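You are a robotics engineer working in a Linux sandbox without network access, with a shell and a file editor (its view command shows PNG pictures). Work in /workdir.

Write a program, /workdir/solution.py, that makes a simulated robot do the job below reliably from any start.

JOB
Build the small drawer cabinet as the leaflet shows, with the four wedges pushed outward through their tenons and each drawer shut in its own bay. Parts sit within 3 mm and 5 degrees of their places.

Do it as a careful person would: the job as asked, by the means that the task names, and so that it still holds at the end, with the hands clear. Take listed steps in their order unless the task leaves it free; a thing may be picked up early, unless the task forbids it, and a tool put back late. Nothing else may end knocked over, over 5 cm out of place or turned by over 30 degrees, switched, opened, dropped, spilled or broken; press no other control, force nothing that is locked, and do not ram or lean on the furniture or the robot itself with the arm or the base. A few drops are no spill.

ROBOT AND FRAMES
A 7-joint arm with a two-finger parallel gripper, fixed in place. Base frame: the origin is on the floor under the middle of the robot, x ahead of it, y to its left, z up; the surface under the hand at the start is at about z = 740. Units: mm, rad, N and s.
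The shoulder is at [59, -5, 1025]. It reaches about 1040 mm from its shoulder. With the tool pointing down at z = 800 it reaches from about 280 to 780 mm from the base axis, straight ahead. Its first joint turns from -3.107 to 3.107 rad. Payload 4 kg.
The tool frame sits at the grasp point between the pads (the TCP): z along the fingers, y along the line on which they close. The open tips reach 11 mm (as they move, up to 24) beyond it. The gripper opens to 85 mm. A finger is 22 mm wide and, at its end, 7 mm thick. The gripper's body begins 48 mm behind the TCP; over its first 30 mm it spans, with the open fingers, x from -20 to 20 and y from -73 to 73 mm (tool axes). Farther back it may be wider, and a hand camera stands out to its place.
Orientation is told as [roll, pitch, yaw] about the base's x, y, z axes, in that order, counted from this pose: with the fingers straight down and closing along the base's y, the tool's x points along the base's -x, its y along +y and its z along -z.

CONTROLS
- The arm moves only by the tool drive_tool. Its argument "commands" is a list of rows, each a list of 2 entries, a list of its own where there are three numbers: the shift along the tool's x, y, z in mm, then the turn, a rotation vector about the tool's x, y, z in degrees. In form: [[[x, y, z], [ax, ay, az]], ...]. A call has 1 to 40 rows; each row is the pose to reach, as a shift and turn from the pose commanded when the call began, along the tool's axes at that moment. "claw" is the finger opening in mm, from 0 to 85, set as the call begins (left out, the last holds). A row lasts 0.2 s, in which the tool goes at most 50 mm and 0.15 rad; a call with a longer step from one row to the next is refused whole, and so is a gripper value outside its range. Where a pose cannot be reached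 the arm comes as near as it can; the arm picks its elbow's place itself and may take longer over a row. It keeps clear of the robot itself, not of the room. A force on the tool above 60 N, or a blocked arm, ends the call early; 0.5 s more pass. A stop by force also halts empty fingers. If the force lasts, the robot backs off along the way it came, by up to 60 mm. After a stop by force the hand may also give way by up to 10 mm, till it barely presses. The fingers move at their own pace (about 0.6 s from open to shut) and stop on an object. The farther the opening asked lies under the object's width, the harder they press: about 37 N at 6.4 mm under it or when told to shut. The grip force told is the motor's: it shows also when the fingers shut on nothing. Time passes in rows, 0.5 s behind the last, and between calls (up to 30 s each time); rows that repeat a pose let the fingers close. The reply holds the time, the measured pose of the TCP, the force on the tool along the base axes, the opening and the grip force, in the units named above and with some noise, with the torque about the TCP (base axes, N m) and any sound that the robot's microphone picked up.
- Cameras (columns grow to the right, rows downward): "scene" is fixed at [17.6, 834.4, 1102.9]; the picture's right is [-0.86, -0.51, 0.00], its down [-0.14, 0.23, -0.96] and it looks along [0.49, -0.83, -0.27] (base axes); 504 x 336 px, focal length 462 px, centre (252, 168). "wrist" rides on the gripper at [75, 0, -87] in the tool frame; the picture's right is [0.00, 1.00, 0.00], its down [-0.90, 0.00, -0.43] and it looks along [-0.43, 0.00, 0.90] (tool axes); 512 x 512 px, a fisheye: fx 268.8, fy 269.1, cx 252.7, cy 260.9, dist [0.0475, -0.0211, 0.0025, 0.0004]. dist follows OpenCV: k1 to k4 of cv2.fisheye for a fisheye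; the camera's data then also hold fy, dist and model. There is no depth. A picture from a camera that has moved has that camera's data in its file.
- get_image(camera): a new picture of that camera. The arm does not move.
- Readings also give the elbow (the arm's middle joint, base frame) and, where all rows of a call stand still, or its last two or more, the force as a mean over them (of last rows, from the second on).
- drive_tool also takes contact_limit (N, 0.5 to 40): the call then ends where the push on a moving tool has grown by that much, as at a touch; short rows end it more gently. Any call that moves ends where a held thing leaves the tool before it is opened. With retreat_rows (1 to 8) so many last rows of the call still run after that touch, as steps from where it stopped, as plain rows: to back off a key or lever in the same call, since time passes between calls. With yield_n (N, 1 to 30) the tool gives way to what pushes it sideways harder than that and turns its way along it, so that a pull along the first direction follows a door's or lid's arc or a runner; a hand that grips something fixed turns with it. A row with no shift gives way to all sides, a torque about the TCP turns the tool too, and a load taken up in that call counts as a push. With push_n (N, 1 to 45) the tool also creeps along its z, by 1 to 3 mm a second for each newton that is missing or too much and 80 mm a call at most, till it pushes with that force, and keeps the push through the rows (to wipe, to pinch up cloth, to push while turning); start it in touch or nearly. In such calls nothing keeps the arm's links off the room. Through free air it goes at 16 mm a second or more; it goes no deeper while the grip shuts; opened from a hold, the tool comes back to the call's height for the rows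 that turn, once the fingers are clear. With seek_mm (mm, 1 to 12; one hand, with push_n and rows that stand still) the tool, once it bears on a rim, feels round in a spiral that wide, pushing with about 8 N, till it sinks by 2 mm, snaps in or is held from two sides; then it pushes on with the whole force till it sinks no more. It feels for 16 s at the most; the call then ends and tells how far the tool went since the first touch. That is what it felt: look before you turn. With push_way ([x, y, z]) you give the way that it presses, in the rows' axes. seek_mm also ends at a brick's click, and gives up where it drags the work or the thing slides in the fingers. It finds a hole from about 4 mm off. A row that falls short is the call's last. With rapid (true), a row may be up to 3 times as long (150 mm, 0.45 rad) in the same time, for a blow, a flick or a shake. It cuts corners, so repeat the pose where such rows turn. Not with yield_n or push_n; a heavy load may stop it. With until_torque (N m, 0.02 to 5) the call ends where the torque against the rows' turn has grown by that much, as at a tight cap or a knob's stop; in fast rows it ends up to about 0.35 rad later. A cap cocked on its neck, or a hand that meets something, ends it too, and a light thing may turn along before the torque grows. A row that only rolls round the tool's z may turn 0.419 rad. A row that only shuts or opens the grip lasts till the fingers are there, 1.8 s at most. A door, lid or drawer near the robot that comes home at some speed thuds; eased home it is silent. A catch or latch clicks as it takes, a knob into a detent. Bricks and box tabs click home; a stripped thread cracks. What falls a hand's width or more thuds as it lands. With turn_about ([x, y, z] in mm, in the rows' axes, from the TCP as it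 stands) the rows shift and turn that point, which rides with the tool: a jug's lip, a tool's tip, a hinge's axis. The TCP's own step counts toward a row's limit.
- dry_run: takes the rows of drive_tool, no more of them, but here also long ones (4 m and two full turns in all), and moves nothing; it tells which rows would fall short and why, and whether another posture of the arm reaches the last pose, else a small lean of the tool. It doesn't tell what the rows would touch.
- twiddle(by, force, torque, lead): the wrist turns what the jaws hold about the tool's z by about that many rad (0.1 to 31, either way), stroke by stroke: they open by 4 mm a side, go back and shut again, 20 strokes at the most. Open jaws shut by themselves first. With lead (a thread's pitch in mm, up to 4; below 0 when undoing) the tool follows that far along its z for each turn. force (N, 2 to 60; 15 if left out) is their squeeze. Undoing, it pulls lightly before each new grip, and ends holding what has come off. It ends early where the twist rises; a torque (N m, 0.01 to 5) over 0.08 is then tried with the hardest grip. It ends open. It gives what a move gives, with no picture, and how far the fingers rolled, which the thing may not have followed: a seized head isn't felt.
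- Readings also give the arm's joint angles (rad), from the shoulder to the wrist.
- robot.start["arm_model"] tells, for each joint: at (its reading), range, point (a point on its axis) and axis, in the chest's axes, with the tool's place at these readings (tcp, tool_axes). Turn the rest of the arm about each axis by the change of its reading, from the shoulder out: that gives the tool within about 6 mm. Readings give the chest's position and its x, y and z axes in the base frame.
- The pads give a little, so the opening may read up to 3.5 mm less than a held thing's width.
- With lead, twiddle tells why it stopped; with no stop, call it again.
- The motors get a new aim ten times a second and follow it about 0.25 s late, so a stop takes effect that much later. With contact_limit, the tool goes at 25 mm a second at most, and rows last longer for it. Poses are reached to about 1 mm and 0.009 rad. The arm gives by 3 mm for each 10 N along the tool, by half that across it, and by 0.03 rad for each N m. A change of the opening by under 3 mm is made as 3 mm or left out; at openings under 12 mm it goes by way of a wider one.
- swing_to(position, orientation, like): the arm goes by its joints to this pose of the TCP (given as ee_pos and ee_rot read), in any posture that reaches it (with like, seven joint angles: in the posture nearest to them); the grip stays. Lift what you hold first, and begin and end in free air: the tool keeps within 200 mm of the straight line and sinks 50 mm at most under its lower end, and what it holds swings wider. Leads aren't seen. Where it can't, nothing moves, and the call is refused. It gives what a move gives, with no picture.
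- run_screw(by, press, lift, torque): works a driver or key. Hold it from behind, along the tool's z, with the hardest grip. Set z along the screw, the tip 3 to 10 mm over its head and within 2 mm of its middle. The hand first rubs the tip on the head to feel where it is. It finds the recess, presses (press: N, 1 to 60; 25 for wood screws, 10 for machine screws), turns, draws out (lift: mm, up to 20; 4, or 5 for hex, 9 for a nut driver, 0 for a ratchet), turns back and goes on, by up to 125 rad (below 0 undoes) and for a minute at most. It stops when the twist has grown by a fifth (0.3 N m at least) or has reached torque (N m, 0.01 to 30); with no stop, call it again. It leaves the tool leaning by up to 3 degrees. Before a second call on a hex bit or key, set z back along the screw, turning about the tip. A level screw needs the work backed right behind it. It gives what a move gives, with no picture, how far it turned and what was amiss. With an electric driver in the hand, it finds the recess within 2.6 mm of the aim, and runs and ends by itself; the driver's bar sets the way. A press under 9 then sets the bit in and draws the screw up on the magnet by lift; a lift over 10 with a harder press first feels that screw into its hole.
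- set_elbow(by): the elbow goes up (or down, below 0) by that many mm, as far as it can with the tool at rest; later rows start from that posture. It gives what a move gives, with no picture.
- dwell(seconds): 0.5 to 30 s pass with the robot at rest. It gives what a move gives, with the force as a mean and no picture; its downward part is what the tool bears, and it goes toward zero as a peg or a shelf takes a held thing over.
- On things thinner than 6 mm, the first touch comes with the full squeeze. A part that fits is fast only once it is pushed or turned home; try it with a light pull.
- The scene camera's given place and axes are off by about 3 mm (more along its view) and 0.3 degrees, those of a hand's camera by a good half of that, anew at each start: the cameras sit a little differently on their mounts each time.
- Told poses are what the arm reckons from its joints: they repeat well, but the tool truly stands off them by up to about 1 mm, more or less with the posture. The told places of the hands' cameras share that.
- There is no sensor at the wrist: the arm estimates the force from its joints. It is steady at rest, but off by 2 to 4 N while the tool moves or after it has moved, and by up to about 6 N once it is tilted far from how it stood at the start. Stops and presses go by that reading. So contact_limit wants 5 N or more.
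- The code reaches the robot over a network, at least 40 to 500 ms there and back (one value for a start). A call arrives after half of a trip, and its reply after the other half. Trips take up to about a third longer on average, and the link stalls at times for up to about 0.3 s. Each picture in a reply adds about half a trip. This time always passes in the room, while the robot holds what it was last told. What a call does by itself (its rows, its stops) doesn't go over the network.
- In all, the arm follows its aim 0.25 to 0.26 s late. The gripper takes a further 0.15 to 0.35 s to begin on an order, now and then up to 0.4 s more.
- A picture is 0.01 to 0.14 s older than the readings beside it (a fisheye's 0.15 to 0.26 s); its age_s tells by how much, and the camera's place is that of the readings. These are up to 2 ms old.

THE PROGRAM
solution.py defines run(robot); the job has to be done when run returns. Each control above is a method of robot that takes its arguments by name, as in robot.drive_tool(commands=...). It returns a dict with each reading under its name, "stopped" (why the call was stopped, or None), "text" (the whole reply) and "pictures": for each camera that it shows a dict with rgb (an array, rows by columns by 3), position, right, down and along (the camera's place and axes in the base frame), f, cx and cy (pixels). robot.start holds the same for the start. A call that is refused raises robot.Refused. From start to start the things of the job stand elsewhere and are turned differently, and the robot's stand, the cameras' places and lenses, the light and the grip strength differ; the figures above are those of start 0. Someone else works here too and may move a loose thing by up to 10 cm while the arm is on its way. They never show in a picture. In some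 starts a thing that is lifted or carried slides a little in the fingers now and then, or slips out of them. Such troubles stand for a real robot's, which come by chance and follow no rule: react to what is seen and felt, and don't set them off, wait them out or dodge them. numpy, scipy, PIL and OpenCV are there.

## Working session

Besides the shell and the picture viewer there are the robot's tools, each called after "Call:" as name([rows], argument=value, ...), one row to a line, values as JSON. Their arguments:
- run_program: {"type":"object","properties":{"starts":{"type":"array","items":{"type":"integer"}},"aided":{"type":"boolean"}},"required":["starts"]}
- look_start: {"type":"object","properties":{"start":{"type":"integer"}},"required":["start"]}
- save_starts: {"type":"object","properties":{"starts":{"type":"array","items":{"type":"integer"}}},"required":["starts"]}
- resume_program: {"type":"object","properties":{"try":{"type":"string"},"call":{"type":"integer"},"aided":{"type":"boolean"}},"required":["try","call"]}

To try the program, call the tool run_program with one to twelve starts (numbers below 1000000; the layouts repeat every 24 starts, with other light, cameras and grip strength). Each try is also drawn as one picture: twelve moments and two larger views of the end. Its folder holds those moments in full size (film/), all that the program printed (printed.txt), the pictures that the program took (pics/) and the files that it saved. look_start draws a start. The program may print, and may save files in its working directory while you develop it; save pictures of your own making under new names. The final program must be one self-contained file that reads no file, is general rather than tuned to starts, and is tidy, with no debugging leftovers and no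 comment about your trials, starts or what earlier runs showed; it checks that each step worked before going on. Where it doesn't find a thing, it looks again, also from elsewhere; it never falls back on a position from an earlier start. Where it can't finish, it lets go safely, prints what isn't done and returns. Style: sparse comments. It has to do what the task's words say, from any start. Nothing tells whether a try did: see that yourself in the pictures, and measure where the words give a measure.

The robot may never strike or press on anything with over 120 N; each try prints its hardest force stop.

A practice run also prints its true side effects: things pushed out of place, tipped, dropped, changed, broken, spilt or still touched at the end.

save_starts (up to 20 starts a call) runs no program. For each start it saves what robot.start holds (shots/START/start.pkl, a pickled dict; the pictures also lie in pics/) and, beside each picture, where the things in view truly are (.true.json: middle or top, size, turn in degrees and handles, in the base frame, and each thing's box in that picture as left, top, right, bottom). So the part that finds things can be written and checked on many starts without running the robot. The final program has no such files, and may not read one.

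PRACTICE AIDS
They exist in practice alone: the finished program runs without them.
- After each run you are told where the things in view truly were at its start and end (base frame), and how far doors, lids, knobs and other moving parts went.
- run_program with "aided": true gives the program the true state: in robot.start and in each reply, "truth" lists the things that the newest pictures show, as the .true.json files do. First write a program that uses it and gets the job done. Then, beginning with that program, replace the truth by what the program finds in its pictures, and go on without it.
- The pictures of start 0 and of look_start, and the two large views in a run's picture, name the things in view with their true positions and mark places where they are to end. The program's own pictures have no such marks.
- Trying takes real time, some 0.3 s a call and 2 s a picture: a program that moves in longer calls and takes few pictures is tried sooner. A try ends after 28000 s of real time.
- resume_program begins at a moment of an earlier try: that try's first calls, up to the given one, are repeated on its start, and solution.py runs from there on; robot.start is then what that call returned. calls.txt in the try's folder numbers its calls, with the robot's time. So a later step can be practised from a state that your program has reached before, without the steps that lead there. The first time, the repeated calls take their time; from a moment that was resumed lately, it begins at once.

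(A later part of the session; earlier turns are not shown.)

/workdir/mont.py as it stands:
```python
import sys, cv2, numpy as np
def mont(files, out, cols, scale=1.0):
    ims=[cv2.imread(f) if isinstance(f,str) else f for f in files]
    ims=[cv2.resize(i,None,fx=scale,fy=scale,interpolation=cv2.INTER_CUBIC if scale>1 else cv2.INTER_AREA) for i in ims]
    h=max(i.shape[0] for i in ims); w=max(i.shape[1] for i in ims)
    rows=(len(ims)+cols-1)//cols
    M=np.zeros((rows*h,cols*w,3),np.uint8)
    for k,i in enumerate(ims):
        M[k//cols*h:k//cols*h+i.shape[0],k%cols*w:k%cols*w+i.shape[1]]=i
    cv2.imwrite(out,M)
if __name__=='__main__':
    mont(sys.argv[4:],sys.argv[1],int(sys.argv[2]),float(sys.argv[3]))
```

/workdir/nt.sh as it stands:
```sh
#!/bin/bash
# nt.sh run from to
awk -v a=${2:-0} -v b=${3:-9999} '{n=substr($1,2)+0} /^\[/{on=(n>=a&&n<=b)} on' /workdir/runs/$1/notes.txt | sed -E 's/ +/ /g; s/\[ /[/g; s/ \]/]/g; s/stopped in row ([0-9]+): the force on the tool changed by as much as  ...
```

```bash
cd /workdir && W=190 ./nt.sh 038_start45 40 999 | grep -v "follow\|elbow" | head -50; cat src/e_plan.py
```

```text
[45 95] inspect plinth 0.81 0.18 
[45 95] CHECKPOINT 0 calls 44
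[48 102] inspect wedge 0.81 0.21 
[48 102] fetch wedge [304.59 30.81 0 0 0 -93.5] [110 -95 0 0 0 120.] [701.64 292.27 765.95 0.72 0.58] 48
[52 110] gripped wedge gap 48.1 off [-0.15 -0.01 0.44 0.22 -0.34 0.1] F [-0.9 -2.6 -2.8]
[54 115] stop stopped in row 10: the held thing left the tool; the commanded pose is now the measured one off 109.1 95.2 [-0.7 -0.9 -3.8] [1.27 0.91 1.06 1.66 -0.8 0.73 -0.19]
[54 115] TROUBLE the arm was stopped on its way ['build', 'lay_out', 'clear_away', 'fetch', 'carry', 'set_down', 'go', 'reach']
[66 133] sighted wedge 29 [] []
[76 145] sighted wedge 37 [(0.4, 98), (0.37, 88), (0.36, 89), (0.35, 91), (0.35, 99)] (array([565., 287., 795., 98., 1., 111.]), '')
[86 162] sighted wedge 72 [(0.8, 99), (0.78, 90), (0.69, 99), (0.63, 89), (0.63, 93)] (array([571., 277., 786., 99., 2., 146.]), '')
[97 183] examine [0.77, 0.99] 0.0 [571 277 786 99 -0 147.] 
[109 213] examine [0.76, 1.0, 0.44] 0.0 [578 287 785 89 1 -33.] 
[111 232] overlook 0.88 333 [0.29 0.66 -0.04] 
[111 232] TROUBLE there is no way to move the wedge on ['build', 'choose', 'clear_away', 'fetch']
[115 247] overlook 0.79 333 [0.15 -0.14 0.07] 
[115 247] TROUBLE there is no way to move the wedge on ['build', 'choose', 'clear_away', 'fetch']
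[117 250] overlook 0.81 333 [-0.32 0.02 -0.04] 
[117 250] TROUBLE there is no way to move the wedge on ['build', 'choose', 'clear_away', 'fetch']
[119 254] overlook 0.83 333 [0.11 0.18 -0.01] 
[119 254] TROUBLE there is no way to move the wedge on ['build', 'choose', 'clear_away', 'fetch']
[121 257] overlook 0.8 333 [-0.02 -0.01 -0.02] 
[121 257] TROUBLE there is no way to move the wedge on ['build', 'choose', 'clear_away', 'fetch']
[123 260] overlook 0.8 333 [-0.03 0.01 0.01] 
[123 260] TROUBLE there is no way to move the wedge on ['build', 'choose', 'clear_away', 'fetch']
[125 264] overlook 0.8 333 [0.06 -0.04 0.] 
[125 264] TROUBLE there is no way to move the wedge on ['build', 'choose', 'clear_away', 'fetch']
[125 264] FAILED there is no way to move the wedge on
[127 277] wall 436 cpu 77


# ---------------------------------------------------------------- grips and seats

# the tool's pose in the part's frame, the offset from which the open fingers come, and the part's axis that is up
Grip = namedtuple('Grip', 'T away width opening cost up', defaults=[Z])


def grip_options(kind, base, headings, width, openings, options, rest=np.eye(4)):
    """Each option: offset towards the camera's side, height of the fingertips, tilt in degrees and cost."""
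    grips, height = [], apply(rest, SHAPES[kind].corners)[:, 2].max()
    for heading, (offset, low, tilt, cost), (k, opening) in itertools.product(headings, options, enumerate(openings)):
        h, t, reach = np.radians(heading), np.radians(tilt), tip_reach(width)
        ahead = np.array([np.cos(h), np.sin(h), 0])
        at = (*base, low + reach * np.cos(t) + 11 * abs(np.sin(t))) + ahead * (offset - (reach - 8) * np.sin(t))
        away = Z * max(40.0, height - low + 14)
        if kind == 'back' and tilt < 0:
            away = ahead * (130 - offset) + 8 * Z
        grips.append(Grip(inv(rest) @ tool_pose(*at, h, t), away, width, opening, cost + 0.6 * k, rest[2, :3]))
    return grips


def tilted(offset, low, tilts, cost=0.0):
    return [(offset, low, tilt, cost + abs(tilt) / 25) for tilt in tilts]


LENGTHWISE, CROSSWISE = (0, 180), (90, -90)
CARRY_ONLY = 10.0


def side_grips(inward):
    return [grip for heading, cost in ((inward, 0), (inward + 180, 1.5))
            for grip in grip_options('left side', (0, 0), [heading], 66, (80,), tilted(0, 155, (0, 12, -10), cost))]


def fallen_grips(kind, which, point, axis, width, low, tilts, cost=CARRY_ONLY):
    """Grips along an axis of a part that lies in one of its other rests."""
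    grips = []
    for rest in (RESTS[kind][k] for k in which):
        x, y, _ = rest[:3, :3] @ axis
        headings = np.degrees(np.arctan2(y, x)) + np.array(CROSSWISE)
        grips += grip_options(kind, apply(rest, point)[:2], headings, width, [min(85, width + 14)],
                              tilted(0, low, tilts, cost), rest)
    return grips


DRAWER_GRIPS = [grip for base, headings, width, openings, options in (
    ((0, -26), (-90,), 58, (74, 68), [(0, 9, -24, 0), (0, 9, -32, 0.6), (-2, 9, -18, 0.6)]),
    ((0, -26), (90,), 58, (74, 68), [(0, 9, 48, 1.5), (0, 9, 58, 2)]),
    ((0, 0), CROSSWISE, 58, (74, 68), tilted(0, 14, (0, 20, 40, 55), 2)),
    ((-27, 0), CROSSWISE, 4, (18,), tilted(0, 20, (0, 25, 50), 4)),
    ((27, 0), CROSSWISE, 4, (18,), tilted(0, 20, (0, 25, 50), 4)),
    ((0, -36), LENGTHWISE, 6, (18,), tilted(0, 27, (0, 25, 50), 4)))
    for grip in grip_options(DRAWERS[0], base, headings, width, openings, options)]
GRIPS = {
    'plinth': grip_options('plinth', (0, -2.5), CROSSWISE, 59.2, (62.2,), [(0, 18.3, 0, 0)]),
    'left side': side_grips(0), 'right side': side_grips(180),
    'back': grip_options('back', (0, 0), LENGTHWISE, 6, (22,),
                         [(45, 94, 0, 0.6), (25, 95, -15, 0), (18, 96, -24, 0.5), (12, 96, -30, 1)]),
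    'divider': grip_options('divider', (0, 0), CROSSWISE, 9, (22,),
                            [(0, 19, 0, 0), (0, 19, -15, 0.7), (-16, 18, 33, 1), (-20, 18, 27, 1.3),
                             (-16, 18, 45, 2), (-8, 22, 18, 1), (-8, 23, 33, 1.6), (20, 19, 0, 0.8), (-20, 19, 0, 1),
                             (14, 19, -15, 1)]),
    'shelf': grip_options('shelf', (0, -36), LENGTHWISE, 6, (20,), tilted(-12, 10.5, (0,)) + tilted(0, 10.5, (15, 30, 45))),
    'top': (grip_options('top', (0, 0), LENGTHWISE, 12, (28,), tilted(0, 16, (0, 15, 30, 45)))
            + grip_options('top', (0, 0), CROSSWISE, 66, (80,), tilted(0, 15, (0, 20, 35, 45, 55, 62), 1))),
    'wedge': (grip_options('wedge', (0, -16), [90], 10, (24, 18), tilted(0, 2, (0, 12, -12, 25, 33, 40, 52)))
              + grip_options('wedge', (0, -16), [-90], 10, (24, 18), tilted(0, 2, (0, 12, 25, 33, 40, 52), CARRY_ONLY))
              + grip_options('wedge', (0, 0), LENGTHWISE, 48, (62,),
                             tilted(0, 2, (0, 25, 40, 52, 62), CARRY_ONLY + 2) + tilted(5, 2, (33,), CARRY_ONLY + 2))),
    **dict.fromkeys(DRAWERS, DRAWER_GRIPS)}
ROLLS = (0, 25, 46, 55, 65, -27, -36, -44)
for kinds, *how in ((('left side', 'right side'), (0, 1), (0, 0, 170), Y, 66, 1.5, (55, 63, 70), 2),
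                    (('left side', 'right side'), (0, 1), (0, 0, 170), Y, 66, 1.5, (0, 25, -25)),
                    (('left side', 'right side'), (0, 1), (0, 0, -13), Y, 50, 1.5, (0, 25, -25), CARRY_ONLY + 3),
                    (('divider',), (1,), (0, 0, 24.5), Y, 72, 1.5, ROLLS),
                    (('divider',), (1,), (0, 0, 24.5), Z, 49, 1.5, (0, 25, 50)),
                    (('divider',), (2,), (0, 0, 24.5), X, 9, 26, ROLLS),
                    (('wedge',), (1, 2), (0, 0, 7), Y, 48, 1.5, (0, 25, 58, 65, 72)),
                    (('wedge',), (1, 2), (0, -10, 7), Z, 14, 1.5, (0, 25, 50)),
                    (('wedge',), (3,), (0, 0, 6), Y, 48, 1.5, (0, 25, 58, 65, 72)),
                    (('wedge',), (3,), (0, -16, 6), X, 10, 1.5, (0, 25, 50)),
                    (DRAWERS, (1, 2), (0, 0, 20), Y, 78, 37, ROLLS),
                    (DRAWERS, (3,), (0, 0, 20), X, 58, 32, ROLLS),
                    (DRAWERS, (4,), (0, 0, 20), X, 58, 12, ROLLS)):
    GRIPS.update({kind: GRIPS[kind] + fallen_grips(kind, *how) for kind in kinds})


def grips_for(kind, T):
    """The grips for a part that lies like this, the cheapest first."""
    return sorted((grip for grip in GRIPS[kind] if lean_of(T, grip.up) < 48), key=lambda grip: grip.cost)


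def hand_at(T, grip, offset):
    """The tool's pose for a grip, drawn off by an offset that counts as if the part stood upright."""
    G, way = T @ grip.T, apply(frame(yaw=yaw_of(T)), offset)
    return shifted(G, way - G[:3, 1] * (G[:3, 1] @ way))


def pinched(grip, tool, T):
    """A part's pose in the tool's frame once the fingers have shut on it, which squares it to their pads."""
    off = inv(tool) @ T @ grip.T
    return frame(off[:3, 3] * (1, 0, 1), rot=spin(Rotation.from_matrix(off[:3, :3]).as_rotvec() * Y)) @ inv(grip.T)


def headroom(rest, grip):
    """How far over a rest a part that was taken lying otherwise has to be let go, for the hand to stay clear."""
    if lean_of(rest, grip.up) < 48:
        return 0.0
    balls = moved_balls(rest @ grip.T, gripper_balls(grip.width))
    return max(0.0, 2.5 - (balls[:, 2] - balls[:, 3]).min()) if abs((rest @ grip.T)[2, 1]) < 0.2 else np.inf


def pusher(gap, y, z, tilt, cost):
    """A way to push a drawer, with the fingertips' leading corner at y, z in the drawer's frame."""
    T = tool_pose(0, 0, 0, -np.pi / 2, np.radians(tilt))
    return Grip(shifted(T, (0, y, z) - apply(T, (-11, 0, tip_reach(gap)))), -62 * Y, gap, gap, cost)


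PUSHERS = [pusher(26, -39, 18, -36, 0), pusher(26, -39, 16, -30, 0.3), pusher(26, -39, 20, -45, 0.6),
           *[pusher(0, -55, 14, tilt, 1.5) for tilt in (-16, -22, -30)]]

# a part's pose in the plinth's frame, the turns that leave it the same, and offsets on its way in:
# where it waits, where it is lined up, and where it is let go
Seat = namedtuple('Seat', 'index name kind T turns wait ready free way')


def seats():
    def seat(name, kind, x, y, z, wait, ready, turns=(0,), yaw=0, free=(0, 0, 0)):
        way = unit(np.subtract(free, ready)).round()
        return Seat(0, name, kind, frame((x, y, 24 + z), yaw), turns, *np.array([wait, ready, free, way], float))

    steps = [seat(kind, kind, x, 0, 0, (0, 0, 34), (0, 0, 19)) for kind, x in (('right side', 105), ('left side', -105))]
    steps.append(seat('back', 'back', 0, 37, 0, (0, 12, 164), (0, -0.7, 159), LENGTHWISE))
    steps += [seat('bottom divider', 'divider', x, -2.5, -7, (0, -10, 22), (0, 0, 11), LENGTHWISE) for x in (34.5, -34.5)]
    for level, z in (('lower', 42), ('upper', 97)):
        steps.append(seat(level + ' shelf', 'shelf', 0, -6, z, (0, -98, 0), (0, -83, 0), free=(0, -0.8, 0)))
        steps.append(seat(level + ' divider', 'divider', 0, -2.5, z + 5, (0, -10, 30), (0, 0, 22), LENGTHWISE))
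    steps.append(seat('top', 'top', 0, 0, 151.2, (0, -105, 56), (0, 0, 46), LENGTHWISE))
    steps += [seat('wedge', 'wedge', 101 * k, y, 163.2, (-35 * k, 0, 34), (-34 * k, 0, 0), yaw=-90 * k)
              for y in (20, -20) for k in (1, -1)]
    steps += [seat(kind, kind, x, -5, 0, (0, -93, 8), (0, -84, 1), free=(0, -38, 0))
              for kind, x in zip(DRAWERS, (-69, 0, 69))]
    return [step._replace(index=k) for k, step in enumerate(steps)]


def entry_poses(seat):
    """From where a part is lined up to where it is guided. The back goes in one corner after the other."""
    if seat.kind == 'back':
        steps = (-2, -0.7, 159, 2), (-2, -0.7, 151, 2), (1.8, -0.5, 151, 2), (1.8, -0.5, 143.5, 2), (0, -0.2, 138, 0)
        return [seat.T @ frame(step[:3], rot=spin(Y * np.radians(step[3]))) for step in steps]
    depths = (0, 18) if (seat.free - seat.ready) @ seat.way > 25 else (0,)
    return [shifted(seat.T, seat.ready + depth * seat.way) for depth in depths]


def assembly(filled):
    return joined([(SHAPES['plinth'], frame())] + [(SHAPES[seat.kind], seat.T) for seat in filled])


SEATS = seats()
STAGES = [assembly(SEATS[:k]) for k in range(len(SEATS) + 1)]
TOP = next(seat for seat in SEATS if seat.kind == 'top')
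PUSHED = ('shelf', *DRAWERS)


class Thing:
    def __init__(self, kind, T, shape=None, racked=False):
        self.kind, self.shape, self.T = kind, shape or SHAPES[kind], T
        self.racked, self.origin, self.unsure, self.lost = racked, T, False, False

    def boxes(self):
        return [(self.T, box) for box in self.shape.boxes]

    @property
    def centre(self):
        return apply(self.T, self.shape.middle)


def release_opening(grip):
    return min(grip.opening, grip.width + 8)


def seat_pose(site, seat, turn, offset):
    return site @ shifted(seat.T @ frame(yaw=turn), offset)


class Layout:
    """What is known to stand where, and what the arm can do there. A price tells how awkward that is."""

    def __init__(self, chain):
        self.chain, self.things, self.cabinet, self.room, self.barred, self.leaflet = chain, [], None, None, [], []
        self.walls, self.furniture = [(frame((0, 0, TABLE)), (-2000, 2000, -2000, 2000, -100, 270))], []

    def furnish(self, room):
        """The rack is fixed to the table, so it tells where the table's edges, the walls and the stores are."""
        self.room = room
        self.walls = [(room, box) for box in ((-2000, 2000, -2000, 2000, -100, 0), (860, 1000, -2000, 2000, 0, 1500),
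                                              (-2000, 2000, 470, 600, 0, 1500))]
        self.furniture = [(room, (-700, -280, -150, 130, 0, 45)), (room, (-700, -420, 170, 470, 0, 270))]
        self.furniture += [(room @ T, box) for kind, T in STANDS for box in SHAPES[kind].boxes]

    def cover(self, *without):
        return self.furniture + [box for thing in self.things if thing not in without for box in thing.boxes()]

    def solids(self, *without, extra=()):
        return Boxes(self.walls + self.cover(*without) + list(extra))

    def later(self, thing, site, seat):
        """The solids round a thing when its turn comes, with some room to spare round the cabinet."""
        stage = [(site, np.add(box, (-6, 6, -6, 6, 0, 0))) for box in STAGES[seat.index].boxes]
        return self.solids(thing, self.cabinet, extra=stage)

    def on_table(self, shape, T):
        corners = apply(inv(self.room) @ T, shape.corners)
        return (corners[:, :2] > (-270, -222)).all() and (corners[:, :2] < (840, 400)).all()

    def fallen(self, thing):
        """Whether a loose thing does not stand upright on the table."""
        return not thing.racked and (lean_of(thing.T) > 2 or abs(thing.T[2, 3] - self.room[2, 3]) > 2)

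    def hazard(self, points):
        """How bad a fall from these points would be: worse from high up, and near the table's edge."""
        _, y, height = np.moveaxis(apply(inv(self.room), points), -1, 0)
        return height / 100 + 25 * np.clip((0.4 * height - y - 195) / 80, 0, 1) ** 2

    def price(self, solids, poses, gap, least):
        slack = min(self.chain.slack(T) for T in poses)
        barred = sum(any(np.less(apart(T, B), (25, 6)).all() for T in poses[:2])
                     for B in self.barred if np.abs(B - poses[0]).max() < 200)
        if slack < 3 or barred > 1:
            return np.inf
        clearance = solids.clearance(np.vstack([moved_balls(T, gripper_balls(gap)) for T in poses]), least + 3)
        price = max(0, 30 - slack) / 15 + (least + 3 - clearance) / 3 + self.chain.strain(poses[0]) / 2 + 8 * barred
        return price if clearance >= least else np.inf

    def pick_price(self, T, grip, solids, least=1.0):
        poses = [hand_at(T, grip, offset) for offset in (25 * Z, *np.linspace(grip.away, 0 * Z, 4))]
        return self.price(solids, poses, grip.opening, least)

    def can_pick(self, thing, solids):
        return any(self.pick_price(thing.T, grip, solids) < np.inf for grip in grips_for(thing.kind, thing.T))

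    def picks(self, thing, solids):
        """The grips that a thing can be carried by, each with its price."""
        picks = [(grip.cost % CARRY_ONLY / 2 + self.pick_price(thing.T, grip, solids), grip)
                 for grip in grips_for(thing.kind, thing.T)]
        return [pick for pick in picks if pick[0] < np.inf]

    def seat_price(self, site, seat, turn, grip, solids):
        poses = [seat_pose(site, seat, turn, offset) @ grip.T
                 for offset in (seat.wait, *np.linspace(seat.ready, seat.free, 4))]
        price = self.price(solids, poses, grip.width, 0.8)
        return price + self.price(solids, poses[-1:], release_opening(grip), 0.3) / 2 if price < np.inf else price

    def pushers(self, site, seat, solids):
        """The ways to push a drawer or a shelf home, the cheapest first."""
        grips = [grip for grip in PUSHERS if grip.width or seat.kind in DRAWERS]
        prices = [grip.cost + self.price(solids, [site @ seat.T @ shifted(grip.T, offset)
                                                  for offset in np.linspace(grip.away, -3 * Y, 4)], grip.width, 0.8)
                  for grip in grips]
        return [grips[k] for k in np.argsort(prices) if prices[k] < np.inf]

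    def plans(self, T, site, seat, solids, count=3, rest=np.eye(4)):
        """The cheapest ways to take a part from a pose (None: from anywhere, in a rest) straight to its seat."""
        plans = []
        if seat.kind in DRAWERS and not self.pushers(site, seat, solids):
            return plans
        for grip in grips_for(seat.kind, rest if T is None else T):
            if grip.cost >= (plans[count - 1][0] if len(plans) >= count else np.inf) or grip.cost >= CARRY_ONLY:
                break
            price = grip.cost + (0 if T is None else self.pick_price(T, grip, solids))
            for turn in seat.turns if price < np.inf else ():
                total = price + self.seat_price(site, seat, turn, grip, solids)
                if total < np.inf:
                    plans = sorted(plans + [(total, grip, turn)], key=lambda plan: plan[0])
        return plans

    def cheapest(self, T, site, seat, solids):
        return min((plan[0] for plan in self.plans(T, site, seat, solids, 1)), default=np.inf)

    def queue(self, kind, site):
        """The things of a kind in the order of use: those that the growing cabinet would hem in come first."""
        return sorted((t for t in self.things if t.kind == kind),
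                      key=lambda t: np.linalg.norm(t.centre - site[:3, 3]) + 1000 * t.racked)

    def way_in(self, site, seat):
        """The balls of a part on its way to the seat."""
        return np.vstack([moved_balls(seat_pose(site, seat, 0, offset), SHAPES[seat.kind].balls())
                          for offset in (seat.wait, seat.ready)])

    def site_price(self, site):
        """How awkward the whole job is with the plinth here, if the loose parts were out of the way."""
        racked, total = [t for t in self.things if t.racked], 0.0
        for seat in SEATS[-3:] + SEATS[:-3]:
            stage, options = Thing('plinth', site, STAGES[seat.index]), []
            for part in [t for t in self.queue(seat.kind, site) if t in racked] or [None]:
                others = [box for t in racked if t is not part and seat.kind not in DRAWERS for box in t.boxes()]
                if Boxes(self.furniture + others).clearance(self.way_in(site, seat)) > 4:
                    solids = Boxes(self.walls + self.furniture + others + stage.boxes())
                    options += [(price, part) for price, _, _ in self.plans(part and part.T, site, seat, solids, 1)]
                if options:
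                    break
            if not options:
                return np.inf
            total, racked = total + options[0][0], [t for t in racked if t is not options[0][1]]
        return total

    def crowd(self, balls, margin, *without):
        """The loose things that lie within a margin of the balls."""
        return [t for t in self.things
                if not t.racked and t not in without and Boxes(t.boxes()).clearance(balls) < margin]

    def trapped(self, site):
        """The loose things that the plinth would lie on here, or keep the hand from before and after the back is in."""
        balls, loose = moved_balls(site, SHAPES['plinth'].balls()), [t for t in self.things if not t.racked]
        stages = [self.solids(*gone, extra=Thing('plinth', site, STAGES[k]).boxes())
                  for k, gone in ((0, loose), (3, self.things))]
        return [t for t in self.crowd(balls, 70, self.cabinet)
                if Boxes(t.boxes()).clearance(balls) < 9 or not any(self.can_pick(t, solids) for solids in stages)]

    def hindrance(self, site):
        return sum(1 if self.can_pick(t, self.solids(t)) else 25 for t in self.trapped(site))

    def site(self):
        """The best place to move the plinth to, its price and the grip for it."""
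        plinth, balls = self.cabinet, SHAPES['plinth'].balls()
        loose = [t for t in self.things if not t.racked]
        fixed, solids, here = Boxes(self.cover(*loose)), self.solids(*loose), inv(self.room) @ plinth.T
        small, large = (Boxes([box for t in loose if t is not plinth and (t.kind == 'wedge') == wedge
                               for box in t.boxes()]) for wedge in (True, False))
        grips = [grip for _, grip in self.picks(plinth, self.solids(plinth))]
        sites, best = [], (np.inf, None, None)
        for x, y, yaw in grid(span(-100, 125, 25), span(-100, 80, 20), span(-50, 50, 10)):
            site = self.room @ frame(here[:3, 3] + (x, y, 0), yaw)
            body = moved_balls(site, balls)
            if self.on_table(SHAPES['plinth'], site) and fixed.clearance(body, 12) >= 12:
                crowded = 3 * (small.clearance(body, 9) < 9) + 7 * (large.clearance(body, 9) < 9)
                sites.append((np.hypot(x, y) / 40 + abs(yaw) / 20 + crowded, site))
        for effort, site in sorted(sites, key=lambda pair: pair[0]):
            if effort + 9 > best[0]:
                break
            carries = [(self.pick_price(site, grip, solids), grip) for grip in grips]
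            price, grip = min(carries, key=lambda pair: pair[0], default=(np.inf, None))
            effort += self.hindrance(site) if price < np.inf else np.inf
            if effort + 9 < best[0]:
                best = min(best, (effort + self.site_price(site), site, grip), key=lambda option: option[0])
        return best

    def spot(self, thing, seat, site, held=None):
        """A free place from where a thing can get on to its seat, as near upright as can be, and the grip for it."""
        stage = Thing('plinth', site, STAGES[seat.index])
        lane = [(site, (-135, 135, -165 if seat.kind in DRAWERS else -65, 65, 0, 30))]
        now, later = self.solids(thing), self.later(thing, site, seat)
        picks = [(0, held)] if held else self.picks(thing, now)
        for rest in sorted(RESTS[thing.kind], key=lambda rest: round(lean_of(rest) / 90)):
            better = [other for other in RESTS[thing.kind] if lean_of(other) < lean_of(rest) - 45]
            onward = [plan[1] for plan in self.plans(None, site, seat, Boxes(self.walls + stage.boxes()), 4, rest)]
            onward += [grip for grip in grips_for(thing.kind, rest) if any(headroom(r, grip) < 10 for r in better)]
            carries = [(price, grip, headroom(rest, grip)) for price, grip in picks if headroom(rest, grip) < 10]
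            if carries and onward and lean_of(rest) < lean_of(thing.T) + 45:
                T, grip = self.place(thing, rest, carries, onward, Boxes(self.cover(thing) + lane), now, later)
                if grip:
                    return T, grip
        return None

    def place(self, thing, rest, carries, onward, taken, now, later):
        places = apply(self.room, grid(span(-240, 810, 25), span(-195, 330, 25), [0]))
        efforts = np.array([np.linalg.norm(p - thing.T[:3, 3]) / 200 + abs(self.chain.polar(p)[0] - 560) / 120
                            for p in places]) + self.hazard(places + 80 * Z) / 3
        width = np.ptp(apply(rest, thing.shape.corners), axis=0)[:2].min()
        roomy = taken.distance(places + 10 * Z).min(0) > width / 2 + 16
        balls, best = thing.shape.balls(), (np.inf, None, None)
        least = min(price + drop / 3 for price, _, drop in carries) + min(grip.cost % CARRY_ONLY for grip in onward)
        for effort, place in sorted(zip(efforts[roomy], places[roomy].tolist()))[:400]:
            if effort + least > best[0] - 1:
                break
            for yaw in range(0, 360, 30):
                T = frame(place, yaw_of(self.room) + yaw) @ rest
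                gap = taken.clearance(moved_balls(T, balls))
                if gap < 14 or not self.on_table(thing.shape, T):
                    continue
                final = min(grip.cost % CARRY_ONLY + self.pick_price(T, grip, later) for grip in onward)
                for price, grip, drop in carries:
                    price += effort + final + drop / 3 + (30 - gap) / 12
                    if price < best[0]:
                        price += self.pick_price(shifted(T, Z * drop), grip, now)
                        best = min(best, (price, shifted(T, Z * drop), grip), key=lambda spot: spot[0])
        return best[1:]

    def touches(self, thing, solids):
        """The tool's poses with the shut fingertips on top of a thing, the cheapest first."""
        balls, found = moved_balls(thing.T, thing.shape.balls()), []
        long, wide = np.argsort(thing.shape.lo - thing.shape.hi)[:2]
        sides = thing.T[:3, :3] * (thing.shape.hi - thing.shape.lo) * 0.3
        for a, b, heading, tilt in grid((0, -1, 1), (0, -1, 1), range(0, 360, 30), (0, 18, 36, 52, -18, -30)):
            point = thing.centre + a * sides[:, long] + b * sides[:, wide]
            distance = np.linalg.norm((balls[:, :3] - point)[:, :2], axis=1)
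            point[2] = balls[distance < distance.min() + 6, 2:].sum(1).max()
            T = tool_pose(0, 0, 0, *np.radians([heading, tilt]))
            T = shifted(T, point - apply(T, (-11 * np.sign(tilt), 0, tip_reach(0))))
            found.append((abs(a) + abs(b) + abs(tilt) / 30 + self.price(solids, [T, shifted(T, 30 * Z)], 0, 1.5), T))
        return [T for price, T in sorted(found, key=lambda pair: pair[0]) if price < np.inf]

    def way_out(self, thing):
        """Where to press on a thing that the fingers don't get round, and how to draw it to where they do."""
        solids, balls, options = self.solids(thing), thing.shape.balls(), []
        touches, least = self.touches(thing, solids), min(0, solids.clearance(moved_balls(thing.T, balls))) - 2
        for way in grid(*[span(-160, 160, 20)] * 2, [0]) @ self.cabinet.T[:3, :3].T if touches else ():
            steps, end = np.linspace(0 * Z, way, 9)[1:], Thing(thing.kind, shifted(thing.T, way))
            if (way.any() and self.hazard(end.centre) < 2
                    and all(solids.clearance(moved_balls(shifted(thing.T, step), balls)) > least for step in steps)):
                count = len(self.picks(end, solids))
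                options += [(np.linalg.norm(way) / 25 - min(count, 5), steps)] * (count > 0)
        for (_, steps), T in itertools.product(sorted(options, key=lambda option: option[0])[:30], touches[:60]):
            if self.price(solids, [shifted(T, step) for step in (*steps, steps[-1] + 30 * Z)], 0, 1.5) < np.inf:
                return T, steps[-1]
        return None
```

```bash
cd /workdir && W=150 ./nt.sh 037_start19 18 40 | grep -E "plinth|wedge \[|drawer \[|site|top \[|shelf \[" | head -18; cat dev.py | head -70; ls runs/038_start43 runs/038_start38/pics | head -30
```

```text
[18 37] follow plinth 0.92 336 [-1.16 -0.12 -0.59 0 0 0.05] err [-0.6 -0.3 -0.9] -0 t0
[18 37] inspect plinth 0.92 0.19 err [-0.6 -0.3 -0.9] -0 t0
[18 37] find top [(0.95, 0.89, 0.89), (0.55, 0.27, 0.27), (0.54, 0.27, 0.27)]
[18 37] find shelf [(0.94, 0.73, 0.87), (0.93, 0.71, 0.86), (0.58, 0.35, 0.31), (0.52, 0.38, 0.43), (0.49, 0.38, 0.45)]
[18 37] find blue drawer [(0.77, 0.65, 0.55)]
[18 37] find red drawer [(0.88, 0.6, 0.66)]
[18 37] find yellow drawer [(0.89, 0.62, 0.73), (0.43, 0.28, 0.38)]
[18 37] find wedge [(0.96, 0.69, 0.9), (0.94, 0.7, 0.92), (0.93, 0.65, 0.87), (0.89, 0.69, 0.89), (0.62, 0.26, 0.22), (0.61, 0.46, 0.64), (0.57, 0.58,
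[18 37] plinth [274.19 -31.2 0 0 0 13.88] err [-0.6 -0.3 0.] -0 t0
[18 37] top [626.86 80.78 0 0 0 1.37] err [0.1 -0.3 0.] 0 t0
[18 37] shelf [585.73 -39.08 0 0 0 -2.89] err [0.3 -1 0.5] 0 t0
[18 37] shelf [605.54 -158.74 0 0 0 -1.94] err [0.8 -0.7 0.5] 0 t0
[18 37] blue drawer [198.66 262.18 0 0 0 155.71] err [0.7 -0.5 0.] -0 t0
[18 37] red drawer [12.09 -151.72 0 0 0 -8.51] 
[18 37] yellow drawer [92.33 -142.18 0 0 0 0.94] 
[18 37] wedge [387.92 -171.08 0 0 0 -109.74] err [1.1 -0.7 0.] 0 t0
[18 37] wedge [260 -158.35 0 0 0 -70.86] err [0.5 -0.3 0.] 1 t0
[18 37] wedge [325.08 -158.66 0 0 0 -40.75] err [1.4 -0.5 0.] 0 t0
import glob, json, os, pickle, sys, time
src=''.join(open(f).read() for f in sorted(glob.glob('/workdir/src/*.py')))
exec(compile(src,'src','exec'),globals())
np.set_printoptions(precision=2,suppress=True,linewidth=170)
from mont import mont
from lib0 import loadpic
CAM=frame((75,0,-87),rot=np.array([[0,1,0],[-0.9015,0,-0.4328],[-0.4328,0,0.9015]]).T)
def oldview(f,gap,mount):
    p=loadpic(f); ax=np.array([p[k] for k in('right','down','along')]).T
    return View(p,CAM,gap,mount)
def draw(v,items,scale=2,crop=None,others=(),gain=1.0):
    rgb=255*(v.rgb/255)**(1/gain)
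    im=cv2.resize(np.clip(rgb,0,255).astype(np.uint8)[:,:,::-1],None,fx=scale,fy=scale,interpolation=cv2.INTER_CUBIC).copy()
    cs,_=cv2.findContours(v.open,cv2.RETR_LIST,cv2.CHAIN_APPROX_NONE)
    cv2.drawContours(im,[c*scale for c in cs],-1,(255,0,0),1)
    alluv=[]
    for shape,T in items:
        e=Edges(v,shape,T,list(others),4)
        if not e.count: continue
        o,w=e.match(1.0); alluv.append(e.uv)
        for uv,ww in zip(e.uv,w):
            cv2.circle(im,tuple(((uv+0.5)*scale-0.5).round().astype(int).tolist()),1,(0,255,0) if ww>0.4 else (0,0,255),-1)
    if crop and alluv:
        u=np.vstack(alluv); c=(u.min(0)+u.max(0))/2; c=np.clip(c,crop/2,512-crop/2); x0,y0=((c-crop/2)*scale).astype(int)
        im=im[y0:y0+crop*scale,x0:x0+crop*scale]
    return im
def pose(T): return np.r_[T[:3,3],np.degrees(Rotation.from_matrix(T[:3,:3]).as_euler('xyz'))]
def orth(view,o,u,v,ur,vr,S=6,tick=10,gain=1.0):
    o,u,v=[np.array(a,float) for a in (o,u,v)]
    U,V=np.meshgrid(np.arange(ur[0]*S,ur[1]*S)/S,np.arange(vr[0]*S,vr[1]*S)/S)
    uv=view.project(o+U[...,None]*u+V[...,None]*v).astype(np.float32)
    im=cv2.remap(view.rgb[:,:,::-1],uv[...,0],uv[...,1],cv2.INTER_CUBIC)
    im=np.clip(255*(np.clip(im,0,255)/255.)**(1/gain),0,255).astype(np.uint8).copy()
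    for a in range(int(np.ceil(ur[0]/tick))*tick,int(ur[1]),tick):
        x=int((a-ur[0])*S); cv2.putText(im,str(a),(x-10,12),0,0.4,(255,255,0),1)
        for b in range(int(np.ceil(vr[0]/tick))*tick,int(vr[1]),tick):
            y=int((b-vr[0])*S); cv2.drawMarker(im,(x,y),(255,0,255),0,5,1)
    for b in range(int(np.ceil(vr[0]/tick))*tick,int(vr[1]),tick):
        cv2.putText(im,str(b),(0,int((b-vr[0])*S)+4),0,0.4,(255,255,0),1)
    return im
KIND={'cabinet plinth':('plinth',0),'left cabinet side':('left side',24),'right cabinet side':('right side',24),'white back panel':('back',6),'brown divider':('divider',10),'lipped shelf':('shelf',0),'crested top board':('top',0),'dark wedge':('wedge',0),'blue drawer':('blue drawer',0),'red drawer':('red drawer',0),'yellow drawer':('yellow drawer',0)}
def truth_pose(t):
    kind,z=KIND[t['name']]; T=frame(t['centre'][:2]+[TABLE+z],t['yaw']-(90 if kind=='wedge' else 0))
    if kind in DRAWERS: T=T@frame((0,8,0))
    return kind,T
def truths(lists):
    out=[]
    for l in lists:
        for t in l:
            if t['name'] not in KIND: continue
            k,T=truth_pose(t)
            if not any(k==k2 and apart(T,T2)[0]<8 for k2,T2 in out): out.append((k,T))
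    return out
def survey(run):
    L=pickle.load(open(f'runs/{run}/log.pkl','rb')); fs=sorted(glob.glob(f'runs/{run}/pics/*_wrist.png'))[1:]
    mount=np.eye(4); return [View(loadpic(f),HAND_EYE,0,mount) for f in fs], truths([d['truth'] for _,_,d in L if 'truth' in d]), L
def shape_of(k): return SHAPES[k]
def note(*a): print(*a)
def versus(*a): return ''
def runviews(run,mount=None):
    """log index (1-based count as in notes) -> View"""
    L=pickle.load(open(f'runs/{run}/log.pkl','rb')); fs=sorted(glob.glob(f'runs/{run}/pics/*_wrist.png'))
    mount=np.eye(4) if mount is None else mount; gap=85; out={}; metas=[(f,json.load(open(f[:-4]+'.json'))) for f in fs]
    for i,(n,kw,d) in enumerate(L):
        gap=d.get('finger_gap',gap)
        if n=='get_image' and 'wrist' in d.get('pictures',{}):
            p=d['pictures']['wrist']; k=min(range(len(metas)),key=lambda k:np.abs(np.array(metas[k][1]['position'])-p['position']).sum()+abs(int(os.path.basename(metas[k][0])[:3])-i)*1e-3)
            q=dict(p); q['rgb']=cv2.imread(metas[k][0])[:,:,::-1]; v=View(q,HAND_EYE,gap,mount); v.truth=d.get('truth'); v.file=metas[k][0]; out[i+1]=v
    return out,L
def mount_of(run):
runs/038_start38/pics:
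000_scene.json
000_scene.png
000_wrist.json
000_wrist.png
004_wrist.json
004_wrist.png
006_wrist.json
006_wrist.png
009_wrist.json
009_wrist.png
011_wrist.json
011_wrist.png
014_wrist.json
014_wrist.png
016_wrist.json
016_wrist.png
018_wrist.json
018_wrist.png
021_wrist.json
021_wrist.png
026_wrist.json
026_wrist.png
028_wrist.json
028_wrist.png
031_wrist.json
031_wrist.png
033_wrist.json
033_wrist.png
036_wrist.json
```

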